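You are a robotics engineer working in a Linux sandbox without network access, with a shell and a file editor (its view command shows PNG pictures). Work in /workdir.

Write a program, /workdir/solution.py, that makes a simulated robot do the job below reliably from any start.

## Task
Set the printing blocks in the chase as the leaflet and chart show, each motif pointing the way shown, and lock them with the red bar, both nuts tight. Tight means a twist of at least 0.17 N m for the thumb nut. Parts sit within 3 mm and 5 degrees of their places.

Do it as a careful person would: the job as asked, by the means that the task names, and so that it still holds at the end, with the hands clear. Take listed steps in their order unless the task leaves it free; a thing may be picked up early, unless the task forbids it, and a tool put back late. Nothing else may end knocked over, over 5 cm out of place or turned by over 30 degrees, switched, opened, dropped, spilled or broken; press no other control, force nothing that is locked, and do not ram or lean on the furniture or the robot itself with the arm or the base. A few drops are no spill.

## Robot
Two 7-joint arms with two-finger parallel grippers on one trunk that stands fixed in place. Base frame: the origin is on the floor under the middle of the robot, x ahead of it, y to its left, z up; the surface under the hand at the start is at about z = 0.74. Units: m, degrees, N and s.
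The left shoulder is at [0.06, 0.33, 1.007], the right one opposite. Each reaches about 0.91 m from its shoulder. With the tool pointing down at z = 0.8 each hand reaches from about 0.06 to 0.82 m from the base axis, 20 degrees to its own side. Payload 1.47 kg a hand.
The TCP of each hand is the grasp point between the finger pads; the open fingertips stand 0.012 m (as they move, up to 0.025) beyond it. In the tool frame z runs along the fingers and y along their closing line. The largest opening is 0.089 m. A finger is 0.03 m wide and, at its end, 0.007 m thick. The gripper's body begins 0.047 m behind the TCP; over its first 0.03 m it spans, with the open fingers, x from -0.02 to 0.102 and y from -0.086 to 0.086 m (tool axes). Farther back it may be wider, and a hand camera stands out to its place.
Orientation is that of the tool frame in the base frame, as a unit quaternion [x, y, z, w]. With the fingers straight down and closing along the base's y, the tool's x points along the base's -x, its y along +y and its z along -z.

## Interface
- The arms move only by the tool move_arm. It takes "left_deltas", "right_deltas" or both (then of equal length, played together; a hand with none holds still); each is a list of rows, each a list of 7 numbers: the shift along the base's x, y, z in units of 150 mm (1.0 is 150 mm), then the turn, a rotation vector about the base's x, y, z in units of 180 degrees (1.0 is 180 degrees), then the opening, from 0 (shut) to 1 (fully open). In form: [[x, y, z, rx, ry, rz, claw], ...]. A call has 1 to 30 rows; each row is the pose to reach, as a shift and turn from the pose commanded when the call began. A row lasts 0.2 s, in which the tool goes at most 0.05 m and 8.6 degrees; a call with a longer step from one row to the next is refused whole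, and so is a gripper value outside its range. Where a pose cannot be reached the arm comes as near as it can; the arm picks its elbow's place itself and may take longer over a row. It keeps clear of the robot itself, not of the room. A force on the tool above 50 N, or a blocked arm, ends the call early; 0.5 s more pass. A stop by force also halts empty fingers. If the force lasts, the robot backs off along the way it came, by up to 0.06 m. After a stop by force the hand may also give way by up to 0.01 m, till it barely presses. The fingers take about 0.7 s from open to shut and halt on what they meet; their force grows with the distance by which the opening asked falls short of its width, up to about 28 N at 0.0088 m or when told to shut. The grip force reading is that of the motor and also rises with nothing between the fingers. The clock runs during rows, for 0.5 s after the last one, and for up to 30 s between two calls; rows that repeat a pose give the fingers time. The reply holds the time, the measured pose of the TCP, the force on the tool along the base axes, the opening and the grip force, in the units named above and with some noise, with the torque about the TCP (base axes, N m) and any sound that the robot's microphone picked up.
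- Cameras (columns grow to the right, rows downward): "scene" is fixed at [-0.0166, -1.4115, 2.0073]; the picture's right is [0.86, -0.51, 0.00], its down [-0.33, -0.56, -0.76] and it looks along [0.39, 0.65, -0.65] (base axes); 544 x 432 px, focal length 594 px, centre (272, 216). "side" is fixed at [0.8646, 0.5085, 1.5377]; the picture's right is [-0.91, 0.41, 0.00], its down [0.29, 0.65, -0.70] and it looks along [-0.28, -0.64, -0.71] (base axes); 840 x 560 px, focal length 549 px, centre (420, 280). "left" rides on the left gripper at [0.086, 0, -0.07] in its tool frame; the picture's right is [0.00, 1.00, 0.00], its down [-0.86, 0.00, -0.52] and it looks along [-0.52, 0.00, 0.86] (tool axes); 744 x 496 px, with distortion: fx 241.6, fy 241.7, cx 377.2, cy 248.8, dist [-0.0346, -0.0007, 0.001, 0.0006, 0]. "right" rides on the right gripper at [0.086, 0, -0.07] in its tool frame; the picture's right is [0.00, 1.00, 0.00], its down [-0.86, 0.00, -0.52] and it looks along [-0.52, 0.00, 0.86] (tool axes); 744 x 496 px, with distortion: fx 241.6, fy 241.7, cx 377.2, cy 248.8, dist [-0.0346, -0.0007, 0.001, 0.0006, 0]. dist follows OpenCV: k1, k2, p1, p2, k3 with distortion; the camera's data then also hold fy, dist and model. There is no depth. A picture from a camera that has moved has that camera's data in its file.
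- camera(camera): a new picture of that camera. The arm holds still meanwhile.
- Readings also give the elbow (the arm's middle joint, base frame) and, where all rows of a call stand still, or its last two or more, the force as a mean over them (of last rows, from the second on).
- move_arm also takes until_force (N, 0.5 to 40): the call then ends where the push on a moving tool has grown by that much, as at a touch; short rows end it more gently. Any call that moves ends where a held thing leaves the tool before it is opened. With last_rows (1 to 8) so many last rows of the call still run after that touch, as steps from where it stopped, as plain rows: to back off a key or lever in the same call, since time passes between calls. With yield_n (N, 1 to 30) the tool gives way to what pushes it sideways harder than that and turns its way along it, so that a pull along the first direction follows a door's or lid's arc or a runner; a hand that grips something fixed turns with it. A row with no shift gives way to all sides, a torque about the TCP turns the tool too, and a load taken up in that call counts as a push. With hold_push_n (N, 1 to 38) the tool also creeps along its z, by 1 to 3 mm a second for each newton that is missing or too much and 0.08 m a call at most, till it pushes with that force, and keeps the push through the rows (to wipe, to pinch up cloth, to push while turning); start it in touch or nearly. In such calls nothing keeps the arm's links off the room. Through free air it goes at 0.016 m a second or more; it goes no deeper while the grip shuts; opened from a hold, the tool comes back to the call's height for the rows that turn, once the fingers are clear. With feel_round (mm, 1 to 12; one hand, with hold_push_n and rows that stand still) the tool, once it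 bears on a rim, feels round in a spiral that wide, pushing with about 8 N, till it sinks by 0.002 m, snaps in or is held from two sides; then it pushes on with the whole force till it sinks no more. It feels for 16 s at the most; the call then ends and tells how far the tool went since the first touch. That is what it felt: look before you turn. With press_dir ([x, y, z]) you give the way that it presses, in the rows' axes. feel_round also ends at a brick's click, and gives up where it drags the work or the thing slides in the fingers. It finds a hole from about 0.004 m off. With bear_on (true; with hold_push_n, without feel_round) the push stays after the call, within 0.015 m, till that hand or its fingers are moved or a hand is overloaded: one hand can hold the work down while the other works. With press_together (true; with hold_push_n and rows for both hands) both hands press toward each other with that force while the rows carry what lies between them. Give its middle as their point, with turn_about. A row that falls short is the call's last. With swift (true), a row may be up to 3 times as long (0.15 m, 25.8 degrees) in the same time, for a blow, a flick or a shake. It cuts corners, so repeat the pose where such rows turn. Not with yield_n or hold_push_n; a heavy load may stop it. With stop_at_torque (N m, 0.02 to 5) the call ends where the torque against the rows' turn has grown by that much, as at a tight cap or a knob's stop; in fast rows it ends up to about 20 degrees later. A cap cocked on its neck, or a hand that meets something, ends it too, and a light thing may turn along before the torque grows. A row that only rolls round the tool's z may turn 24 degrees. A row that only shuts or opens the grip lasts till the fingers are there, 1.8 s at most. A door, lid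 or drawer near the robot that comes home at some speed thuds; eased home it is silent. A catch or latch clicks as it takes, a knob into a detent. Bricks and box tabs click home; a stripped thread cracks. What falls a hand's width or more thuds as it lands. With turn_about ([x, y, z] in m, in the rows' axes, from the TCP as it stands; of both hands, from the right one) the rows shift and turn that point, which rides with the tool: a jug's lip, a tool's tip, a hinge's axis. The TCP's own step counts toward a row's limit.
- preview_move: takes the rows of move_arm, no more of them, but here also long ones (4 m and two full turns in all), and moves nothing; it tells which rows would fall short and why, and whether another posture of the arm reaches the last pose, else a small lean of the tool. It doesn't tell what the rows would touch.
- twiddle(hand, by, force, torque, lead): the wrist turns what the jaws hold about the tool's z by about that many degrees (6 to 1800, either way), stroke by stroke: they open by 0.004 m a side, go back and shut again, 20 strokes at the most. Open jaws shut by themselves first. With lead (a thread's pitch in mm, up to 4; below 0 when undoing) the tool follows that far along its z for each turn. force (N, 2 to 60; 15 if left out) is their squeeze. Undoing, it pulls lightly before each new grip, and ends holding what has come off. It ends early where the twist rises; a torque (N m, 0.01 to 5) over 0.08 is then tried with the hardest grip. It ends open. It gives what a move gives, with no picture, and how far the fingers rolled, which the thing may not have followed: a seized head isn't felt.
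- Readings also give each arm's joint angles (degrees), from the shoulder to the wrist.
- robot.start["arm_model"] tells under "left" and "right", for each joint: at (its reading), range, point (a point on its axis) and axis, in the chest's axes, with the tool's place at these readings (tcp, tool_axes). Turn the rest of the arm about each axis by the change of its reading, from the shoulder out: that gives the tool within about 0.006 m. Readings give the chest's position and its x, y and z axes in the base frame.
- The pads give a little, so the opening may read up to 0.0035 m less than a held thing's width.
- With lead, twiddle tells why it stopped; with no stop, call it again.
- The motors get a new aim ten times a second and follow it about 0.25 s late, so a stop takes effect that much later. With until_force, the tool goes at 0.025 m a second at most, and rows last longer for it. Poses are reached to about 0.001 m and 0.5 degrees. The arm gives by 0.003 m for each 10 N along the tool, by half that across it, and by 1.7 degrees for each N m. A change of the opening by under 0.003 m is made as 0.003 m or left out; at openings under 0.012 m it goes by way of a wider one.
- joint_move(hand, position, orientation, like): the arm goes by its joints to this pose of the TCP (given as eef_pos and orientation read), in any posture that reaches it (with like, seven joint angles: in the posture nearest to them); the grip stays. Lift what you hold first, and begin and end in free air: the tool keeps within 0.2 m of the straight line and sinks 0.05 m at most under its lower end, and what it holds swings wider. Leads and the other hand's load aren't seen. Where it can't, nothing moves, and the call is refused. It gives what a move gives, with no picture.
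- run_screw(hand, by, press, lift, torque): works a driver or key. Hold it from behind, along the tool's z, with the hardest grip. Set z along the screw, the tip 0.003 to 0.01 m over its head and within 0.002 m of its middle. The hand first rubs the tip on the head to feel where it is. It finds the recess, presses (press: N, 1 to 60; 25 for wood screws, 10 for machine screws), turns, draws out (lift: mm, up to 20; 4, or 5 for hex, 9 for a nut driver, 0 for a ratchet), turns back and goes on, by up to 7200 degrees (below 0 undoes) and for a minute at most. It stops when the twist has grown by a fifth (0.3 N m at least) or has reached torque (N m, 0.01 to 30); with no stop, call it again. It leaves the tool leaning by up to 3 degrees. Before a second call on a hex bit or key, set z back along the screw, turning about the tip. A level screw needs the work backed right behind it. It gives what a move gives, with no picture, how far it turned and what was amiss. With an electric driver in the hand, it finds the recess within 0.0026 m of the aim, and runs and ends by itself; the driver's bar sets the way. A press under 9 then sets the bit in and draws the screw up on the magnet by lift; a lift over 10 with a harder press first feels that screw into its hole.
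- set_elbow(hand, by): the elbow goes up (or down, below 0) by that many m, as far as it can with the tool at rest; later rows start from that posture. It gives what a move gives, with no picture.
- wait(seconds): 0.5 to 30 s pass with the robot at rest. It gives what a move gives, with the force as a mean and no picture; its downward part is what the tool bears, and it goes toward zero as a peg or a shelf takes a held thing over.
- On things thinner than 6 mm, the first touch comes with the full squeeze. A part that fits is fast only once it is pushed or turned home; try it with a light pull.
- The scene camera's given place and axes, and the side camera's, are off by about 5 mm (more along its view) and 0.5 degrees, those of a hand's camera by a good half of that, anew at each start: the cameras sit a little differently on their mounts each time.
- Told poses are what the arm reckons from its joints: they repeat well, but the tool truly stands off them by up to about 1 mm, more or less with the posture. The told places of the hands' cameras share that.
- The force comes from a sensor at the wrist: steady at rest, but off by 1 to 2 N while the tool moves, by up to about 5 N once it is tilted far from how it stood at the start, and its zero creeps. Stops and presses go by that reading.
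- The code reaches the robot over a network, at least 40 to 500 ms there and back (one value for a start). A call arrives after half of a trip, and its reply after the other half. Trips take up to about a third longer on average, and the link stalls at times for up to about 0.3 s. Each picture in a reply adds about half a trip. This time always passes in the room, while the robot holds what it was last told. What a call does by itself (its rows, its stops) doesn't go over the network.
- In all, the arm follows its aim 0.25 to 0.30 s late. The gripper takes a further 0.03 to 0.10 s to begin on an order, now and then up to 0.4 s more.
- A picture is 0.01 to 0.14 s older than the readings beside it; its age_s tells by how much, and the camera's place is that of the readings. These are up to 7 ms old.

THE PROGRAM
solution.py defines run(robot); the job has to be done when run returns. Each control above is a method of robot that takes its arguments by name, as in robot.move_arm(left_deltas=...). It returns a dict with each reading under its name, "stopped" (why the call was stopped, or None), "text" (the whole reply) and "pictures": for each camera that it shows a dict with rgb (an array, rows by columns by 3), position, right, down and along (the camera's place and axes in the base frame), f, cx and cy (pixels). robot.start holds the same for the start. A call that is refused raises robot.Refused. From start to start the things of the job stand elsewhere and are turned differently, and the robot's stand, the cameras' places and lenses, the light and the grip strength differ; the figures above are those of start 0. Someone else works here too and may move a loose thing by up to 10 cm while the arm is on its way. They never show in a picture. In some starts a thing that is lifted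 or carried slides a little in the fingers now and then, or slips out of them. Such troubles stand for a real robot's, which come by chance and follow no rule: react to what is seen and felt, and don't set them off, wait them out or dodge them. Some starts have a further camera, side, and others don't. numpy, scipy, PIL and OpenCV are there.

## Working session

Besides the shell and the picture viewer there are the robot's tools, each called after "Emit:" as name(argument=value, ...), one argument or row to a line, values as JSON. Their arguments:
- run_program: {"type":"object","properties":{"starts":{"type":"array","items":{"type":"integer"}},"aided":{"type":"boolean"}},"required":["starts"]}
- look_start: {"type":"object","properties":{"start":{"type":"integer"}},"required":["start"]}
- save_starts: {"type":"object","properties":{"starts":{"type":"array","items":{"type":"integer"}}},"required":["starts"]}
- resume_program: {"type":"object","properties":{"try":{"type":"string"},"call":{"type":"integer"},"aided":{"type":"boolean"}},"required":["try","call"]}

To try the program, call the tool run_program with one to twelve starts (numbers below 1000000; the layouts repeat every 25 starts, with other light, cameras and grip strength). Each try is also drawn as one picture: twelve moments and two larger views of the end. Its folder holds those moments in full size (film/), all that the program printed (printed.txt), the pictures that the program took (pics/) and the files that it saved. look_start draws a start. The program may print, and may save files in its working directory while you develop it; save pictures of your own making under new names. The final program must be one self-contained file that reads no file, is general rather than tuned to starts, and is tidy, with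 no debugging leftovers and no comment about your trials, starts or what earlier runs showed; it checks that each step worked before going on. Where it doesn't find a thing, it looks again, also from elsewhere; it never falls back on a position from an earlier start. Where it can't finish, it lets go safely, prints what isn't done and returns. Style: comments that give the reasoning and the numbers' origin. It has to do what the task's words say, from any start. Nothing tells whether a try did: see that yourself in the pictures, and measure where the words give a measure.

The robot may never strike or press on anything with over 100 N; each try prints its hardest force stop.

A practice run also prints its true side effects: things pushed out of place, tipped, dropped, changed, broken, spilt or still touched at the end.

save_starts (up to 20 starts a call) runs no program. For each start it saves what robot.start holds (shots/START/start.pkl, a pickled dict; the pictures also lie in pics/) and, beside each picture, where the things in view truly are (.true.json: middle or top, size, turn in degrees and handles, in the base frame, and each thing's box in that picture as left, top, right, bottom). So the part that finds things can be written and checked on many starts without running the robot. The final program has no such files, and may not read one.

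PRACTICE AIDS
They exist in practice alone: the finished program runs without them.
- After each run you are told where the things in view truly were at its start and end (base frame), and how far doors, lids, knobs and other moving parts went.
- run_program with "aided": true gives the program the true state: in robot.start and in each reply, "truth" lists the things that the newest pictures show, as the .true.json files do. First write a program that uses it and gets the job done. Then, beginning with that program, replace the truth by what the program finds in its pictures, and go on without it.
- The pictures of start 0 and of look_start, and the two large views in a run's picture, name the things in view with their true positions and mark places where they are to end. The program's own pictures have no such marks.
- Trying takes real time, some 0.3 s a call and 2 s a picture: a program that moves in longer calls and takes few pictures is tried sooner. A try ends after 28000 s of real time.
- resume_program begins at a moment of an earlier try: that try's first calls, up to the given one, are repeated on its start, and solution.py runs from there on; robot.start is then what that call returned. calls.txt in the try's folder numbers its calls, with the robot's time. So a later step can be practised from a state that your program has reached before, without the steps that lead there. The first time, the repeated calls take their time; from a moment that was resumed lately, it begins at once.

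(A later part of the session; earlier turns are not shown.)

Emit:
run_program(
  starts=[6,15,16,18],
)

```text
start 6: the program ran to its end; ended at 88 s after 40 calls; force stops 0; side effects: none; picture: runs/007_start6/film.png
truly, at the start (base frame, m): flower block middle [0.484, -0.093, 0.752], turned 179.0 degrees; leaf block middle [0.794, 0.179, 0.752], turned 101.0 degrees; tulip block middle [0.51, -0.489, 0.752], turned -133.0 degrees; half spacer middle [0.503, 0.05, 0.748], turned -54.0 degrees; tulip block middle [0.657, 0.407, 0.752], turned -111.0 degrees; flower block middle [0.465, -0.299, 0.752], turned 20.0 degrees; leaf block middle [0.584, 0.28, 0.752], turned 138.0 degrees; flower block middle [0.631, -0.443, 0.752], turned 138.0 degrees; leaf block middle [0.605, -0.246, 0.752], turned -130.0 degrees; tulip block middle [0.581, 0.188, 0.752], turned -123.0 degrees; half spacer middle [0.643, -0.371, 0.748], turned -119.0 degrees; tulip block middle [0.713, -0.506, 0.752], turned -163.0 degrees; flower block middle [0.554, -0.314, 0.752], turned 85.0 degrees; leaf block middle [0.6, 0.115, 0.752], turned 80.0 degrees; locking bar middle [0.854, -0.01, 0.751], turned -90.0 degrees; thumb nut middle [0.415, 0.132, 0.746], turned 89.0 degrees
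truly, at the end (base frame, m): flower block middle [0.484, -0.093, 0.752], turned 179.0 degrees; leaf block middle [0.794, 0.179, 0.752], turned 101.0 degrees; tulip block middle [0.51, -0.489, 0.752], turned -133.0 degrees; half spacer middle [0.503, 0.05, 0.748], turned -54.0 degrees; tulip block middle [0.657, 0.407, 0.752], turned -111.0 degrees; flower block middle [0.465, -0.299, 0.752], turned 20.0 degrees; leaf block middle [0.584, 0.28, 0.752], turned 138.0 degrees; flower block middle [0.631, -0.443, 0.752], turned 138.0 degrees; leaf block middle [0.605, -0.246, 0.752], turned -130.0 degrees; tulip block middle [0.581, 0.188, 0.752], turned -123.0 degrees; half spacer middle [0.643, -0.371, 0.748], turned -119.0 degrees; tulip block middle [0.713, -0.506, 0.752], turned -163.0 degrees; flower block middle [0.554, -0.314, 0.752], turned 85.0 degrees; leaf block middle [0.6, 0.115, 0.752], turned 80.0 degrees; locking bar middle [0.854, -0.01, 0.751], turned -90.0 degrees; thumb nut middle [0.415, 0.132, 0.746], turned 89.0 degrees
 -28  24 136  12  70 -56] 
   . 7.4 l [ 299.8  549.8 1000.4] h40.1 o0.0 [ 0.  -0.3 -0.1] [-68 -32  21 139  12  72 -14] 
   . 12.3 r [ 339.3 -435.5  999.6] h22.6 o0.0 [-0.1  0.8  0. ] [ 20 -43 -32 142 -22  77 -22] 
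   . 14.9 r [ 299.8 -550.4  999.8] h-39.9 o0.0 [-0.1  0.   0.2] [  0 -37 -34 138 -20  75  17] 
   . 17.1 l [419.5 420.1 940.6] h-0.0 o0.0 [-0.4  0.3  0. ] [-39 -36  24 159  36  35 -43] 
   [shot 0 left]
   . 20.0 l [640.6 380.1 939.5] h-0.0 o0.0 [-0.5  0.1  0. ] [-44  11  40 120 -10  26   2] 
   [shot 1 left]
   . 23.4 l [640.1  99.7 940.1] h-0.0 o0.0 [-0.7  0.   0.1] [-11  21  39 107 -38  39  50] 
   [shot 2 left]
   . 26.3 l [419.9 100.  939.6] h-0.0 o0.0 [-0.5  0.   0.3] [ -2 -23  40 148   0  30  38] 
   [shot 3 left]
   . 30.6 l [580.5  49.9 869.9] h106.8 o0.0 [-0.1 -0.1 -0.1] [ -5  36  43  93 -27  61 152] 
   [shot 4 left]
   . 34.8 l [579.5  50.  870.2] h16.7 o0.0 [-0.2 -0.2 -0.1] [-16  44  59  93 -41  67  69] 
   [shot 5 left]
   . 38.8 l [580.   50.4 870. ] h-73.6 o0.0 [-0.1 -0.2  0. ] [-21  53  71  92 -52  74 -15] 
   [shot 6 left]
   . 42.7 l [580.2  49.7 869.7] h-163.1 o0.0 [-0.3 -0.2  0. ] [ -24   63   80   90  -63   81 -101] 
   [shot 7 left]
   . 48.0 l [407.8 357.3 992.3] h-38.3 o0.0 [-0.5 -0.3 -0.1] [-111   52  125  133  -40   85   -6] 
   . 51.0 l [ 300.3  550.6 1000.4] h40.2 o0.0 [-0.3 -0.3  0.1] [-150   57  129  135  -40   89   37] 
   . 53.3 r [ 419.8 -420.1  940.3] h-0.2 o0.0 [-0.2 -0.3 -0.5] [ 16 -39 -35 160 -27  32   3] 
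   [shot 8 right]
   . 56.1 r [ 640.7 -379.5  939.9] h-0.2 o0.0 [ 0.2 -0.5 -0.2] [ 38  12 -44 120  22  28 -21] 
   [shot 9 right]
   . 60.0 r [ 639.9 -100.4  939.8] h-0.1 o0.0 [-0.5 -0.5 -0.4] [ 64  22 -43 109   9  32  19] 
   [shot 10 right]
   . 63.1 r [ 420.  -101.5  940.5] h0.2 o0.0 [ 0.4 -0.4 -0.2] [ 83 -24 -43 145 -50  44  74] 
   [shot 11 right]
   . 68.5 r [572.8 -53.3 873.2] h155.8 o0.0 [ 0.2 -0.1 -0.3] [ 156  -57 -104   92  -56   78  -96] 
   . 69.8 r [580.3 -50.1 869.3] h163.4 o0.0 [0.1 0.  0. ] [ 157  -59 -104   91  -58   78 -103] 
   [shot 12 right]
   . 74.7 r [579.5 -48.8 870.1] h73.3 o0.0 [ 0.3  0.4 -0.1] [ 161  -49 -115   92  -47   70  -18] 
   [shot 13 right]
   . 78.6 r [580.1 -49.9 870.5] h-16.7 o0.0 [ 0.4 -0.1  0.2] [ 167  -42 -126   92  -36   65   67] 
   [shot 14 right]
   . 82.6 r [580.3 -49.9 869.5] h-106.9 o0.0 [0.1 0.  0. ] [ 168  -41 -127   93  -36   64  157] 
   [shot 15 right]
   . 88.0 r [ 299.3 -550.3 1000. ] h-39.9 o0.0 [-0.5  0.  -0.2] [ 108   33 -155  139   14   72  -16]

start 15: the program ran to its end; ended at 80 s after 40 calls; force stops 0; side effects: none; picture: runs/007_start15/film.png
truly, at the start (base frame, m): flower block middle [0.824, 0.103, 0.752], turned -145.0 degrees; leaf block middle [0.607, 0.243, 0.752], turned -6.0 degrees; tulip block middle [0.419, -0.291, 0.752], turned -75.0 degrees; half spacer middle [0.402, -0.032, 0.748], turned -101.0 degrees; tulip block middle [0.712, 0.343, 0.752], turned -101.0 degrees; flower block middle [0.451, -0.116, 0.752], turned -129.0 degrees; leaf block middle [0.663, 0.054, 0.752], turned 164.0 degrees; flower block middle [0.618, -0.474, 0.752], turned 174.0 degrees; leaf block middle [0.49, -0.636, 0.752], turned 133.0 degrees; tulip block middle [0.589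, 0.126, 0.752], turned 179.0 degrees; half spacer middle [0.704, -0.412, 0.748], turned 103.0 degrees; tulip block middle [0.519, -0.327, 0.752], turned 128.0 degrees; flower block middle [0.545, -0.49, 0.752], turned -125.0 degrees; leaf block middle [0.496, 0.269, 0.752], turned 63.0 degrees; locking bar middle [0.758, -0.197, 0.751], turned -90.0 degrees; thumb nut middle [0.732, 0.111, 0.746], turned 173.0 degrees
truly, at the end (base frame, m): flower block middle [0.824, 0.103, 0.752], turned -145.0 degrees; leaf block middle [0.607, 0.243, 0.752], turned -6.0 degrees; tulip block middle [0.419, -0.291, 0.752], turned -75.0 degrees; half spacer middle [0.402, -0.032, 0.748], turned -101.0 degrees; tulip block middle [0.712, 0.343, 0.752], turned -101.0 degrees; flower block middle [0.451, -0.116, 0.752], turned -129.0 degrees; leaf block middle [0.663, 0.054, 0.752], turned 164.0 degrees; flower block middle [0.618, -0.474, 0.752], turned 174.0 degrees; leaf block middle [0.49, -0.636, 0.752], turned 133.0 degrees; tulip block middle [0.589, 0.126, 0.752], turned 179.0 degrees; half spacer middle [0.704, -0.412, 0.748], turned 103.0 degrees; tulip block middle [0.519, -0.327, 0.752], turned 128.0 degrees; flower block middle [0.545, -0.49, 0.752], turned -125.0 degrees; leaf block middle [0.496, 0.269, 0.752], turned 63.0 degrees; locking bar middle [0.758, -0.197, 0.751], turned -90.0 degrees; thumb nut middle [0.732, 0.111, 0.746], turned 173.0 degrees
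8] h-23.0 o0.0 [0.  0.4 0.1] [  5 -43 -19 141 -13  81 -30] 
   . 7.2 l [ 300.3  549.9 1000.7] h40.1 o0.0 [-0.2 -0.3  0. ] [-16 -32 -22 139 -12  72  10] 
   . 11.9 r [ 334.5 -447.6 1007.3] h22.7 o0.0 [ 0.1  0.2 -0.1] [ 19 -44 -32 141 -22  79 -24] 
   . 14.5 r [ 300.3 -550.8  999.9] h-40.1 o0.0 [-0.3  0.4  0.3] [ -1 -36 -33 138 -20  74  16] 
   . 16.6 l [419.9 419.6 940.1] h-0.2 o0.0 [-0.2  0.   0. ] [  3 -36 -22 161 -11  29  -9] 
   [shot 0 left]
   . 19.0 l [639.9 379.5 939.5] h0.0 o0.0 [-0.3  0.  -0.3] [ 16   9 -22 121  12  26 -14] 
   [shot 1 left]
   . 21.8 l [639.9 100.3 939.7] h-0.0 o0.0 [-0.4 -0.3 -0.1] [ 43  18 -21 109  -8  32  30] 
   [shot 2 left]
   . 24.4 l [420.5 100.5 940.5] h0.0 o0.0 [0.  0.  0.1] [ 54 -18 -16 146 -35  36  63] 
   [shot 3 left]
   . 28.4 l [580.6  49.8 870.3] h107.0 o0.0 [-0.4 -0.2 -0.2] [ 44  30 -19  94  11  58 129] 
   [shot 4 left]
   . 31.9 l [579.7  50.  870.3] h16.7 o0.0 [-0.4 -0.3  0. ] [31 28 -3 95  2 57 44] 
   [shot 5 left]
   . 35.5 l [579.9  50.  869.5] h-73.4 o0.0 [-0.4  0.   0.1] [ 19  29  11  95  -6  57 -41] 
   [shot 6 left]
   . 39.3 l [579.4  50.4 869.8] h-163.4 o0.0 [-0.4 -0.2 -0.2] [   6   31   27   95  -16   58 -125] 
   [shot 7 left]
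   . 44.3 l [407.3 357.8 992.4] h-38.1 o0.0 [-0.5 -0.3  0.2] [-17 -25  11 137   5  68 -47] 
   . 47.2 l [ 299.7  549.9 1000.4] h40.0 o0.0 [-0.4 -0.2  0.2] [-43 -30   0 139   0  71  -3] 
   . 49.4 r [ 419.8 -419.6  940.4] h-0.0 o0.0 [ 0.1 -1.  -0.4] [ 15 -39 -35 160 -26  32   2] 
   [shot 8 right]
   . 51.8 r [ 640.3 -380.2  940. ] h0.0 o0.0 [ 0.  -1.3 -0.1] [ 37  12 -43 120  21  28 -21] 
   [shot 9 right]
   . 54.7 r [639.7 -99.9 940.1] h0.0 o0.0 [ 0.1 -1.1 -0.3] [ 62  22 -42 109   8  32  20] 
   [shot 10 right]
   . 57.1 r [ 419.9 -100.7  940. ] h-0.0 o0.0 [ 0.2 -1.1 -0.7] [ 82 -24 -42 145 -49  43  73] 
   [shot 11 right]
   . 62.3 r [572.4 -52.3 872.9] h155.8 o0.0 [0.  0.3 0. ] [ 156  -57 -105   92  -55   77  -96] 
   . 63.5 r [579.8 -50.1 869.9] h163.3 o0.0 [-0.1 -0.1  0.3] [ 157  -58 -105   91  -57   77 -103] 
   [shot 12 right]
   . 67.2 r [580.2 -49.9 870.3] h73.2 o0.0 [-0.2 -0.4  0.4] [ 162  -48 -116   92  -46   70  -18] 
   [shot 13 right]
   . 70.8 r [579.6 -49.6 869.6] h-16.7 o0.0 [-0.2  0.2  0.2] [ 166  -42 -124   93  -38   66   68] 
   [shot 14 right]
   . 74.6 r [580.6 -50.2 870.5] h-106.8 o0.0 [0.  0.  0.6] [ 169  -40 -129   93  -34   64  156] 
   [shot 15 right]
   . 79.8 r [ 299.6 -550.6  999.7] h-40.1 o0.0 [0.2 0.4 0.2] [ 106   33 -154  138   14   73  -16]

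start 16: the program ran to its end; ended at 84 s after 40 calls; force stops 0; side effects: none; picture: runs/007_start16/film.png
truly, at the start (base frame, m): flower block middle [0.491, -0.033, 0.752], turned 104.0 degrees; leaf block middle [0.79, 0.142, 0.752], turned 75.0 degrees; tulip block middle [0.749, -0.547, 0.752], turned 132.0 degrees; half spacer middle [0.81, 0.055, 0.748], turned 111.0 degrees; tulip block middle [0.353, 0.132, 0.752], turned -100.0 degrees; flower block middle [0.445, -0.397, 0.752], turned -150.0 degrees; leaf block middle [0.73, 0.252, 0.752], turned 78.0 degrees; flower block middle [0.617, -0.574, 0.752], turned 91.0 degrees; leaf block middle [0.418, -0.579, 0.752], turned -162.0 degrees; tulip block middle [0.547, 0.127, 0.752], turned -125.0 degrees; half spacer middle [0.688, -0.557, 0.748], turned 98.0 degrees; tulip block middle [0.527, -0.421, 0.752], turned 50.0 degrees; flower block middle [0.619, -0.49, 0.752], turned -22.0 degrees; leaf block middle [0.383, -0.13, 0.752], turned -56.0 degrees; locking bar middle [0.786, -0.181, 0.751], turned -83.0 degrees; thumb nut middle [0.643, 0.023, 0.746], turned 160.0 degrees
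truly, at the end (base frame, m): flower block middle [0.491, -0.033, 0.752], turned 104.0 degrees; leaf block middle [0.79, 0.142, 0.752], turned 75.0 degrees; tulip block middle [0.749, -0.547, 0.752], turned 132.0 degrees; half spacer middle [0.81, 0.055, 0.748], turned 111.0 degrees; tulip block middle [0.353, 0.132, 0.752], turned -100.0 degrees; flower block middle [0.445, -0.397, 0.752], turned -150.0 degrees; leaf block middle [0.73, 0.252, 0.752], turned 78.0 degrees; flower block middle [0.617, -0.574, 0.752], turned 91.0 degrees; leaf block middle [0.418, -0.579, 0.752], turned -162.0 degrees; tulip block middle [0.547, 0.127, 0.752], turned -125.0 degrees; half spacer middle [0.688, -0.557, 0.748], turned 98.0 degrees; tulip block middle [0.527, -0.421, 0.752], turned 50.0 degrees; flower block middle [0.619, -0.49, 0.752], turned -22.0 degrees; leaf block middle [0.383, -0.13, 0.752], turned -56.0 degrees; locking bar middle [0.786, -0.181, 0.751], turned -83.0 degrees; thumb nut middle [0.643, 0.023, 0.746], turned 160.0 degrees
  429.6 1001.2] h-23.0 o0.0 [ 0.  -0.2 -0.3] [ -2 -37 -14 143  -9  73 -34] 
   . 7.3 l [299.6 549.9 999.6] h40.0 o0.0 [-0.1  0.  -0.4] [-22 -31 -17 139  -9  71   6] 
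   . 12.1 r [ 372.1 -475.1  997.2] h22.7 o0.0 [ 0.1  0.  -0.1] [-153   37  138  135  -24   75  -25] 
   . 14.8 r [ 299.8 -549.7  999.7] h-40.0 o0.0 [ 0.  -0.1  0.2] [-157   51  132  137  -36   84   32] 
   . 16.9 l [419.9 419.6 939.5] h0.1 o0.0 [ 0.   0.3 -0.3] [ -2 -34 -16 161  -4  29 -13] 
   [shot 0 left]
   . 19.9 l [640.5 379.7 940.1] h0.2 o0.0 [-0.2  0.   0. ] [  8   9 -13 120   9  26 -12] 
   [shot 1 left]
   . 22.9 l [639.6  99.9 940.2] h0.1 o0.0 [0.1 0.2 0.3] [ 35  17 -12 109 -12  32  33] 
   [shot 2 left]
   . 25.5 l [419.5  99.8 939.4] h-0.2 o0.0 [ 0.   0.  -0.3] [ 42 -18  -5 147 -30  34  60] 
   [shot 3 left]
   . 29.7 l [580.2  50.9 869.7] h106.7 o0.0 [-0.1  0.   0.2] [ 37  29 -10  95   6  57 131] 
   [shot 4 left]
   . 33.7 l [580.   49.8 870.1] h16.6 o0.0 [-0.3 -0.1 -0.3] [24 28  5 95 -3 56 47] 
   [shot 5 left]
   . 37.5 l [579.9  49.7 870. ] h-73.5 o0.0 [-0.4  0.1 -0.2] [ 12  30  20  95 -12  57 -38] 
   [shot 6 left]
   . 41.3 l [580.   50.3 870.5] h-163.3 o0.0 [-0.2  0.  -0.1] [   0   33   35   94  -22   60 -121] 
   [shot 7 left]
   . 46.5 l [407.5 358.2 992.2] h-38.2 o0.0 [-0.2  0.  -0.1] [-28 -26  20 136  10  69 -52] 
   . 49.5 l [299.8 550.3 999.9] h40.0 o0.0 [-0.1  0.  -0.2] [-55 -30  10 139   6  71  -8] 
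   . 51.9 r [ 419.9 -419.7  940.7] h-0.4 o0.0 [-0.1  0.2  0.3] [-142   55  125  157  -56   47   23] 
   [shot 8 right]
   . 54.5 r [ 640.2 -380.   939.9] h0.4 o0.0 [ 0.  -0.1  0.1] [-75  29  75 118 -46  36  25] 
   [shot 9 right]
   . 57.9 r [ 639.9 -100.2  939.6] h0.2 o0.0 [ 0.3  0.1 -0.2] [-29  31  62 105 -55  47  58] 
   [shot 10 right]
   . 60.7 r [ 420.  -100.   939.5] h0.2 o0.0 [0.2 0.1 0.1] [-86  29 128 144 -56  49  78] 
   [shot 11 right]
   . 65.9 r [572.  -52.2 873.7] h155.5 o0.0 [-0.1  0.   0.1] [-25  62  81  91 -61  82 -94] 
   . 67.2 r [579.7 -50.2 870. ] h163.2 o0.0 [-0.2  0.1  0.3] [ -24   63   80   90  -62   81 -101] 
   [shot 12 right]
   . 71.0 r [580.  -49.7 870.2] h73.3 o0.0 [-0.1 -0.1  0. ] [-21  54  71  91 -53  75 -15] 
   [shot 13 right]
   . 74.8 r [580.3 -50.7 870.1] h-16.6 o0.0 [ 0.  -0.3 -0.2] [-16  45  59  92 -41  68  69] 
   [shot 14 right]
   . 78.6 r [580.2 -49.9 869.9] h-106.8 o0.0 [-0.2  0.1  0.2] [ -6  36  43  94 -27  61 152] 
   [shot 15 right]
   . 83.8 r [ 299.6 -549.5  999.5] h-40.1 o0.0 [0.2 0.  0.2] [-41 -30  -1 139  -1  71  -2]

start 18: the program ran to its end; ended at 75 s after 40 calls; force stops 0; side effects: none; picture: runs/007_start18/film.png
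truly, at the start (base frame, m): flower block middle [0.544, 0.129, 0.752], turned -58.0 degrees; leaf block middle [0.614, 0.358, 0.752], turned 142.0 degrees; tulip block middle [0.462, -0.139, 0.752], turned -66.0 degrees; half spacer middle [0.418, 0.29, 0.748], turned 37.0 degrees; tulip block middle [0.807, -0.037, 0.752], turned 35.0 degrees; flower block middle [0.729, -0.453, 0.752], turned 38.0 degrees; leaf block middle [0.603, 0.211, 0.752], turned -8.0 degrees; flower block middle [0.427, -0.461, 0.752], turned -125.0 degrees; leaf block middle [0.503, -0.495, 0.752], turned 114.0 degrees; tulip block middle [0.744, 0.169, 0.752], turned -78.0 degrees; half spacer middle [0.523, -0.257, 0.748], turned -149.0 degrees; tulip block middle [0.638, -0.357, 0.752], turned 32.0 degrees; flower block middle [0.556, -0.423, 0.752], turned 176.0 degrees; leaf block middle [0.814, 0.11, 0.752], turned 65.0 degrees; locking bar middle [0.788, -0.252, 0.751], turned 95.0 degrees; thumb nut middle [0.67, 0.135, 0.746], turned 73.0 degrees
truly, at the end (base frame, m): flower block middle [0.544, 0.129, 0.752], turned -58.0 degrees; leaf block middle [0.614, 0.358, 0.752], turned 142.0 degrees; tulip block middle [0.462, -0.139, 0.752], turned -66.0 degrees; half spacer middle [0.418, 0.29, 0.748], turned 37.0 degrees; tulip block middle [0.807, -0.037, 0.752], turned 35.0 degrees; flower block middle [0.729, -0.453, 0.752], turned 38.0 degrees; leaf block middle [0.603, 0.211, 0.752], turned -8.0 degrees; flower block middle [0.427, -0.461, 0.752], turned -125.0 degrees; leaf block middle [0.503, -0.495, 0.752], turned 114.0 degrees; tulip block middle [0.744, 0.169, 0.752], turned -78.0 degrees; half spacer middle [0.523, -0.257, 0.748], turned -149.0 degrees; tulip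 block middle [0.638, -0.357, 0.752], turned 32.0 degrees; flower block middle [0.556, -0.423, 0.752], turned 176.0 degrees; leaf block middle [0.814, 0.11, 0.752], turned 65.0 degrees; locking bar middle [0.788, -0.252, 0.751], turned 95.0 degrees; thumb nut middle [0.67, 0.135, 0.746], turned 73.0 degrees
22.8 o0.0 [-0.1  0.2  0.2] [ 23 -41 -37 138 -24  77 -24] 
   . 7.0 l [299.5 550.2 999.8] h39.9 o0.0 [0.1 0.  0. ] [  2 -38 -36 138 -21  75  18] 
   . 11.6 r [ 339.7 -433.7 1018.1] h23.0 o0.0 [ 0.  -0.1  0.1] [ 22 -43 -32 139 -21  80 -22] 
   . 14.0 r [ 300.  -549.9 1000.2] h-40.1 o0.0 [0.1 0.1 0.1] [  0 -37 -34 138 -21  75  18] 
   . 16.0 l [420.4 419.2 940.5] h-0.2 o0.0 [ 0.7  0.2 -1.3] [ 17 -40 -37 160 -30  32   5] 
   [shot 0 left]
   . 18.4 l [639.8 379.8 939.9] h0.0 o0.0 [ 0.5  0.3 -1.4] [ 44  14 -51 120  26  28 -24] 
   [shot 1 left]
   . 21.0 l [640.2  99.9 939.5] h0.0 o0.0 [ 0.7  0.  -1.3] [ 69  24 -49 109  15  32  15] 
   [shot 2 left]
   . 23.5 l [420.8 100.2 939.6] h0.2 o0.0 [ 0.7  0.3 -1.1] [ 91 -28 -50 144 -54  47  77] 
   [shot 3 left]
   . 27.2 l [580.1  50.3 870.1] h106.8 o0.0 [ 0.4 -0.2 -0.4] [ 68  40 -51  93  34  64 115] 
   [shot 4 left]
   . 30.5 l [580.   49.8 870.6] h16.7 o0.0 [0.5 0.  0. ] [ 57  34 -36  94  22  60  31] 
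   [shot 5 left]
   . 33.9 l [580.5  50.  869.8] h-73.4 o0.0 [-0.1 -0.1  0. ] [ 44  30 -19  95  11  57 -52] 
   [shot 6 left]
   . 37.4 l [579.8  50.5 870.2] h-163.2 o0.0 [0.1 0.1 0.2] [  33   28   -5   95    3   57 -137] 
   [shot 7 left]
   . 42.3 l [407.6 357.9 992.5] h-38.1 o0.0 [ 0.   0.1 -0.3] [ 15 -26 -17 136  -8  69 -36] 
   . 45.1 l [299.6 550.1 999.8] h40.1 o0.0 [-0.1 -0.1  0. ] [-15 -32 -23 139 -12  72   9] 
   . 47.1 r [ 419.6 -419.9  940.3] h0.0 o0.0 [-0.3 -0.5 -0.4] [ 16 -40 -36 160 -28  32   4] 
   [shot 8 right]
   . 49.2 r [ 640.4 -379.7  939.8] h0.0 o0.0 [-0.2 -0.4 -0.3] [ 41  13 -48 120  24  28 -22] 
   [shot 9 right]
   . 51.9 r [ 640.  -100.   939.9] h0.0 o0.0 [-0.3 -0.4 -0.5] [ 66  23 -46 109  11  32  17] 
   [shot 10 right]
   . 54.2 r [ 420.1 -100.6  940.4] h-0.1 o0.0 [-0.1 -0.3 -0.5] [ 87 -26 -47 144 -52  46  75] 
   [shot 11 right]
   . 59.0 r [572.7 -52.6 872.6] h155.4 o0.0 [ 0.  -0.3  0.1] [ 156  -60 -102   92  -58   79  -95] 
   . 60.0 r [579.6 -49.9 869.6] h163.4 o0.0 [-0.4 -0.4  0.1] [ 157  -60 -102   90  -60   80 -102] 
   [shot 12 right]
   . 63.5 r [580.1 -50.  870.5] h73.3 o0.0 [ 0.  -0.1  0.2] [ 160  -52 -112   92  -50   72  -16] 
   [shot 13 right]
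   . 66.9 r [579.6 -50.3 870.2] h-16.9 o0.0 [ 0.  -0.2  0.4] [ 167  -42 -126   93  -37   65   67] 
   [shot 14 right]
   . 70.2 r [580.2 -50.3 870.5] h-106.6 o0.0 [ 0.  -0.2  0.1] [ 169  -40 -130   93  -33   63  155] 
   [shot 15 right]
   . 74.9 r [ 299.8 -549.7 1000.1] h-40.1 o0.0 [ 0.  -0.1  0.4] [ 108   33 -156  139   14   72  -16]
```

```bash
cd /workdir && ls -la . src dev runs && cat src/1_shapes.py
```

```text
.:
total 64
drwxr-xr-x  8 agent agent  4096 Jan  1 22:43 .
drwxr-xr-x 22 root  root   4096 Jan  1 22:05 ..
drwxr-xr-x  2 agent agent  4096 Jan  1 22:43 dev
drwxr-xr-x  2 agent agent  4096 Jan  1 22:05 pics
drwxr-xr-x 10 agent agent  4096 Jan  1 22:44 runs
drwxr-xr-x 27 agent agent  4096 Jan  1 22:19 shots
-rw-r--r--  1 agent agent 28161 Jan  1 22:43 solution.py
drwxr-xr-x  2 agent agent  4096 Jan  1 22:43 src
drwxr-xr-x  3 agent agent  4096 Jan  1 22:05 start0
-rw-r--r--  1 agent agent  1044 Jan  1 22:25 survey.py

dev:
total 52
drwxr-xr-x 2 agent agent 4096 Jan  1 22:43 .
drwxr-xr-x 8 agent agent 4096 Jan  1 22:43 ..
-rw-r--r-- 1 agent agent 1458 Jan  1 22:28 cam.py
-rw-r--r-- 1 agent agent 1858 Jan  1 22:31 exphead.py
-rw-r--r-- 1 agent agent 1740 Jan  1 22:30 geo.pkl
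-rw-r--r-- 1 agent agent 6523 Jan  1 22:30 geo.py
-rw-r--r-- 1 agent agent 1283 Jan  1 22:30 geo2.py
-rw-r--r-- 1 agent agent 2176 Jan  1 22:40 geo3.pkl
-rw-r--r-- 1 agent agent 7183 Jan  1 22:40 geo3.py
-rw-r--r-- 1 agent agent 1044 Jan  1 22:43 log.py
-rw-r--r-- 1 agent agent  666 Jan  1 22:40 motif.py

runs:
total 40
drwxr-xr-x 10 agent agent 4096 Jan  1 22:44 .
drwxr-xr-x  8 agent agent 4096 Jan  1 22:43 ..
drwxr-xr-x  4 agent agent 4096 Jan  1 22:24 003_start0
drwxr-xr-x  4 agent agent 4096 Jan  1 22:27 004_start0
drwxr-xr-x  4 agent agent 4096 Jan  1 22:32 005_start0
drwxr-xr-x  4 agent agent 4096 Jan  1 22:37 006_start0
drwxr-xr-x  4 agent agent 4096 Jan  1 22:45 007_start15
drwxr-xr-x  4 agent agent 4096 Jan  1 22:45 007_start16
drwxr-xr-x  4 agent agent 4096 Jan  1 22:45 007_start18
drwxr-xr-x  4 agent agent 4096 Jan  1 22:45 007_start6

src:
total 44
drwxr-xr-x 2 agent agent  4096 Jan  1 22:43 .
drwxr-xr-x 8 agent agent  4096 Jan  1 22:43 ..
-rw-r--r-- 1 agent agent  8974 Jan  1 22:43 1_shapes.py
-rw-r--r-- 1 agent agent 12467 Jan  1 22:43 2_vision.py
-rw-r--r-- 1 agent agent  5171 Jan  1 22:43 4_hand.py
"""Set a half-drop repeat of printing blocks in the chase and lock it with the bar and two nuts.

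The hand cameras find the parts by their patterns and measure them by fitting edge models.
The job follows the leaflet: spacers, columns 1 to 4, bar, nuts. Each part is looked at just
before it is gripped, looked at again in the fingers over its place, put in by touch and
checked in a further picture. A part that can't go straight to its place (too far away, or
turned so that the wrist can't follow) is first set down at a better spot.

Units are metres, degrees and newtons. A pose is a 4 x 4 matrix in the base frame.
"""
import itertools

import cv2
import numpy as np
from scipy import ndimage
from scipy.spatial.transform import Rotation

MM = 0.001

# ---------------------------------------------------------------------------------------------
# The kit. Sizes are measured in close-up pictures and by touch. Each part's frame has its
# origin under it; x is the way that a motif points, or the way to the chase's numbered head.
# ---------------------------------------------------------------------------------------------
TABLE = 0.74              # nominal height; each arm feels for its own reading of it
PLATE = 8 * MM            # the chase's floor above the table
RAIL_TOP = 16 * MM        # rails and head wall above the table; the rails have 2 mm chamfers
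PITCH = 62 * MM           # from lane to lane; a lane is 0.8 mm wider than a block
STUD_X, STUD_Y = -178 * MM, 85 * MM     # from the middle of the head wall's inner face
STUD_TOP = 28 * MM        # above the table
BAR_THICK = 10 * MM
MOTIFS = ("flower", "leaf", "tulip")

# The chart, from the head down: (motif, the way it points in degrees). Columns 2 and 4 begin
# with a half spacer and have their motifs upside down.
ODD_COLUMN = (("flower", 0), ("leaf", 0), ("tulip", 0))
EVEN_COLUMN = (("tulip", 180), ("flower", 0), ("leaf", 180))


def pose(x=0.0, y=0.0, z=0.0, yaw=0.0):
    T = np.eye(4)
    c, s = np.cos(np.radians(yaw)), np.sin(np.radians(yaw))
    T[:2, :2] = [[c, -s], [s, c]]
    T[:3, 3] = x, y, z
    return T


def small_move(d):
    """The pose of a shift d[:3] and a rotation vector d[3:] (radians)."""
    T = np.eye(4)
    T[:3, :3] = Rotation.from_rotvec(d[3:]).as_matrix()
    T[:3, 3] = d[:3]
    return T


def shifted(T, by):
    T = T.copy()
    T[:3, 3] += by
    return T


def raised(T, dz):
    return shifted(T, (0, 0, dz))


def inv(T):
    return np.linalg.inv(T)


def transform(T, points):
    return np.asarray(points) @ T[:3, :3].T + T[:3, 3]


def yaw_of(T):
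    return np.degrees(np.arctan2(T[1, 0], T[0, 0]))


def tilt_of(T):
    return np.degrees(np.arccos(np.clip(T[2, 2], -1, 1)))


def wrap(angle, period=360.0):
    return (angle + period / 2) % period - period / 2


def apart(A, B):
    """Distance between two poses as seen from above."""
    return np.hypot(*(A[:2, 3] - B[:2, 3]))


def turn_between(A, B):
    return np.degrees(Rotation.from_matrix(A[:3, :3].T @ B[:3, :3]).magnitude())


class Shape:
    """A part as solid boxes (for hiding and clearance) and as points on its visible edges.

    Each edge point has a direction and the normal of a face that has to look at the camera;
    with a second normal, that face has to look away, so that the edge is an outline.
    """

    def __init__(self, top, symmetry, spacing):
        self.top = top * MM             # height of the face that carries the pattern
        self.symmetry = symmetry        # the turn after which the part looks the same
        self.spacing = spacing
        self.boxes = np.zeros((0, 2, 3))
        self.edges = np.zeros((0, 4, 3))

    def box(self, x0, x1, y0, y1, z0, z1):
        self.boxes = np.vstack([self.boxes, np.array([[[x0, y0, z0], [x1, y1, z1]]]) * MM])

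    def line(self, a, b, facing=(0, 0, 1), away=(0, 0, 0)):
        a, b = np.array(a, float), np.array(b, float)
        length = np.linalg.norm(b - a)
        steps = np.linspace(0, 1, max(int(length / self.spacing), 1) + 2)[1:-1]
        points = [((a + t * (b - a)) * MM, (b - a) / length, facing, away) for t in steps]
        self.edges = np.vstack([self.edges, points])

    def rim(self, x0, x1, y0, y1, z, slope=0, outline=False, skip=None):
        """A level rectangle; the face beside each edge slopes outward by `slope` degrees."""
        s, c = np.sin(np.radians(slope)), np.cos(np.radians(slope))
        sides = {"-x": ((x0, y0), (x0, y1), (-1, 0)), "+x": ((x1, y0), (x1, y1), (1, 0)),
                 "-y": ((x0, y0), (x1, y0), (0, -1)), "+y": ((x0, y1), (x1, y1), (0, 1))}
        for name, (a, b, (nx, ny)) in sides.items():
            if name != skip:
                self.line((*a, z), (*b, z), (nx * s, ny * s, c), (nx * outline, ny * outline, 0))

    def ring(self, x, y, z, radius, count, wall=False):
        for a in np.arange(count) * 2 * np.pi / count:
            out = np.array([np.cos(a), np.sin(a), 0])
            middle, along = (x, y, z) + radius * out, np.array([-out[1], out[0], 0]) * 0.1
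            self.line(middle - along, middle + along, out if wall else (0, 0, 1))


def make_shapes():
    """The numbers here are millimetres."""
    block = Shape(top=22.3, symmetry=360, spacing=2)
    block.box(-20, 20, -20, 20, 0, 23)
    block.rim(-19.6, 19.6, -19.6, 19.6, 21.3)           # the white face; the motif stands on it
    block.rim(-20, 20, -20, 20, 0, slope=90)
    flower = Shape(top=22.3, symmetry=90, spacing=2)
    flower.boxes, flower.edges = block.boxes, block.edges

    spacer = Shape(top=15, symmetry=180, spacing=2)
    spacer.box(-10, 10, -20, 20, 0, 15)
    spacer.rim(-9.8, 9.8, -19.8, 19.8, 14.8)
    spacer.rim(-10, 10, -20, 20, 0, slope=90)
    for x, y in itertools.product((-1, 1), repeat=2):
        spacer.line((10 * x, 20 * y, 0), (10 * x, 20 * y, 15), (x, 0, 0), (0, y, 0))
        spacer.line((10 * x, 20 * y, 0), (10 * x, 20 * y, 15), (0, y, 0), (x, 0, 0))

    nut = Shape(top=12, symmetry=1, spacing=2)
    nut.box(-12, 12, -12, 12, 0, 12)
    nut.ring(0, 0, 12, 12.3, 40)
    nut.ring(0, 0, 12, 3.3, 12)
    nut.ring(0, 0, 0, 12.3, 40, wall=True)

    bar = Shape(top=10, symmetry=360, spacing=3)        # its origin lies between the two holes
    bar.box(-16, 36, -115, 115, 0, 10)
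    bar.box(-6, 6, -30, 30, 10, 22)                     # the handle
    bar.rim(-16.1, 36.1, -115.1, 115.1, 9.8, skip="+x")
    bar.rim(-16.1, 36.1, -115.1, 115.1, 0, slope=90, skip="+x")
    for y0, y1 in ((-115, -50.6), (-11.4, 73.4)):
        bar.line((36.1, y0, 9.8), (36.1, y1, 9.8))
    for y in (93, -31):                                 # the teeth for lanes 1 and 3
        bar.box(36, 56, y - 19.6, y + 19.6, 0, 10)
        bar.rim(36.1, 56.1, y - 19.6, y + 19.6, 9.8, skip="-x")
    for y in (-85, 85):
        bar.ring(0, y, 9.8, 3.2, 12)

    chase = Shape(top=15, symmetry=360, spacing=5)
    chase.box(-198, 14, -128, 128, 0, 6.5)
    chase.box(0, 14, -128, 128, 0, 14.6)
    chase.rim(-197.7, -141, -127.8, 127.8, 6.5, outline=True, skip="+x")
    chase.rim(0, 13.8, -127.8, 127.8, 14.6, outline=True)
    for y0, y1 in RAILS:
        chase.box(-140, 0, y0, y1, 0, 14)
        chase.rim(-138, -2, y0 + 2, y1 - 2, 15.7)
        chase.rim(-140, 0, y0, y1, 13.7, slope=45, skip="+x")
    for y in (-1, 1):
        chase.box(-181, -175, 85 * y - 3, 85 * y + 3, 0, 28)        # stud
        chase.box(-87, -63, 137 * y - 10, 137 * y + 10, 0, 9)       # screwed-down lug
    return {"flower": flower, "leaf": block, "tulip": block, "spacer": spacer, "nut": nut,
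            "bar": bar, "chase": chase}


RAILS = ((-128, -113.4), (-72.6, -51.4), (-10.6, 10.6), (51.4, 72.6), (113.4, 128))    # mm
SHAPES = make_shapes()


class Thing:
    """A part as last seen; `score` is how well the picture matched."""

    def __init__(self, kind, T, score=1.0):
        self.kind, self.T, self.score = kind, T, score
        self.shape = SHAPES[kind]

    def distance(self, points):
        """How far the nearest of the points is from the part (0 if inside)."""
        local = transform(inv(self.T), points)[:, None]
        boxes = self.shape.boxes
        outside = np.maximum(np.maximum(boxes[:, 0] - local, local - boxes[:, 1]), 0)
        return np.linalg.norm(outside, axis=2).min()

    def hides(self, points, eye):
        """Which of the points have this part between them and the eye (slab test)."""
        back = inv(self.T)
        start = transform(back, points)[:, None]
        ray = transform(back, eye) - start + 1e-9
        lo = (self.shape.boxes[:, 0] + 0.4 * MM - start) / ray
        hi = (self.shape.boxes[:, 1] - 0.4 * MM - start) / ray
        enter, leave = np.minimum(lo, hi).max(2), np.maximum(lo, hi).min(2)
        return ((enter < leave) & (enter > 0) & (enter < 1)).any(1)


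def tip_reach(opening):
    """How far the fingertips stand beyond the TCP; felt on the table at several openings."""
    return np.interp(opening / MM, (0, 24, 40, 54, 72, 89), (24.5, 25, 24.2, 22.5, 18.5, 12)) * MM
```

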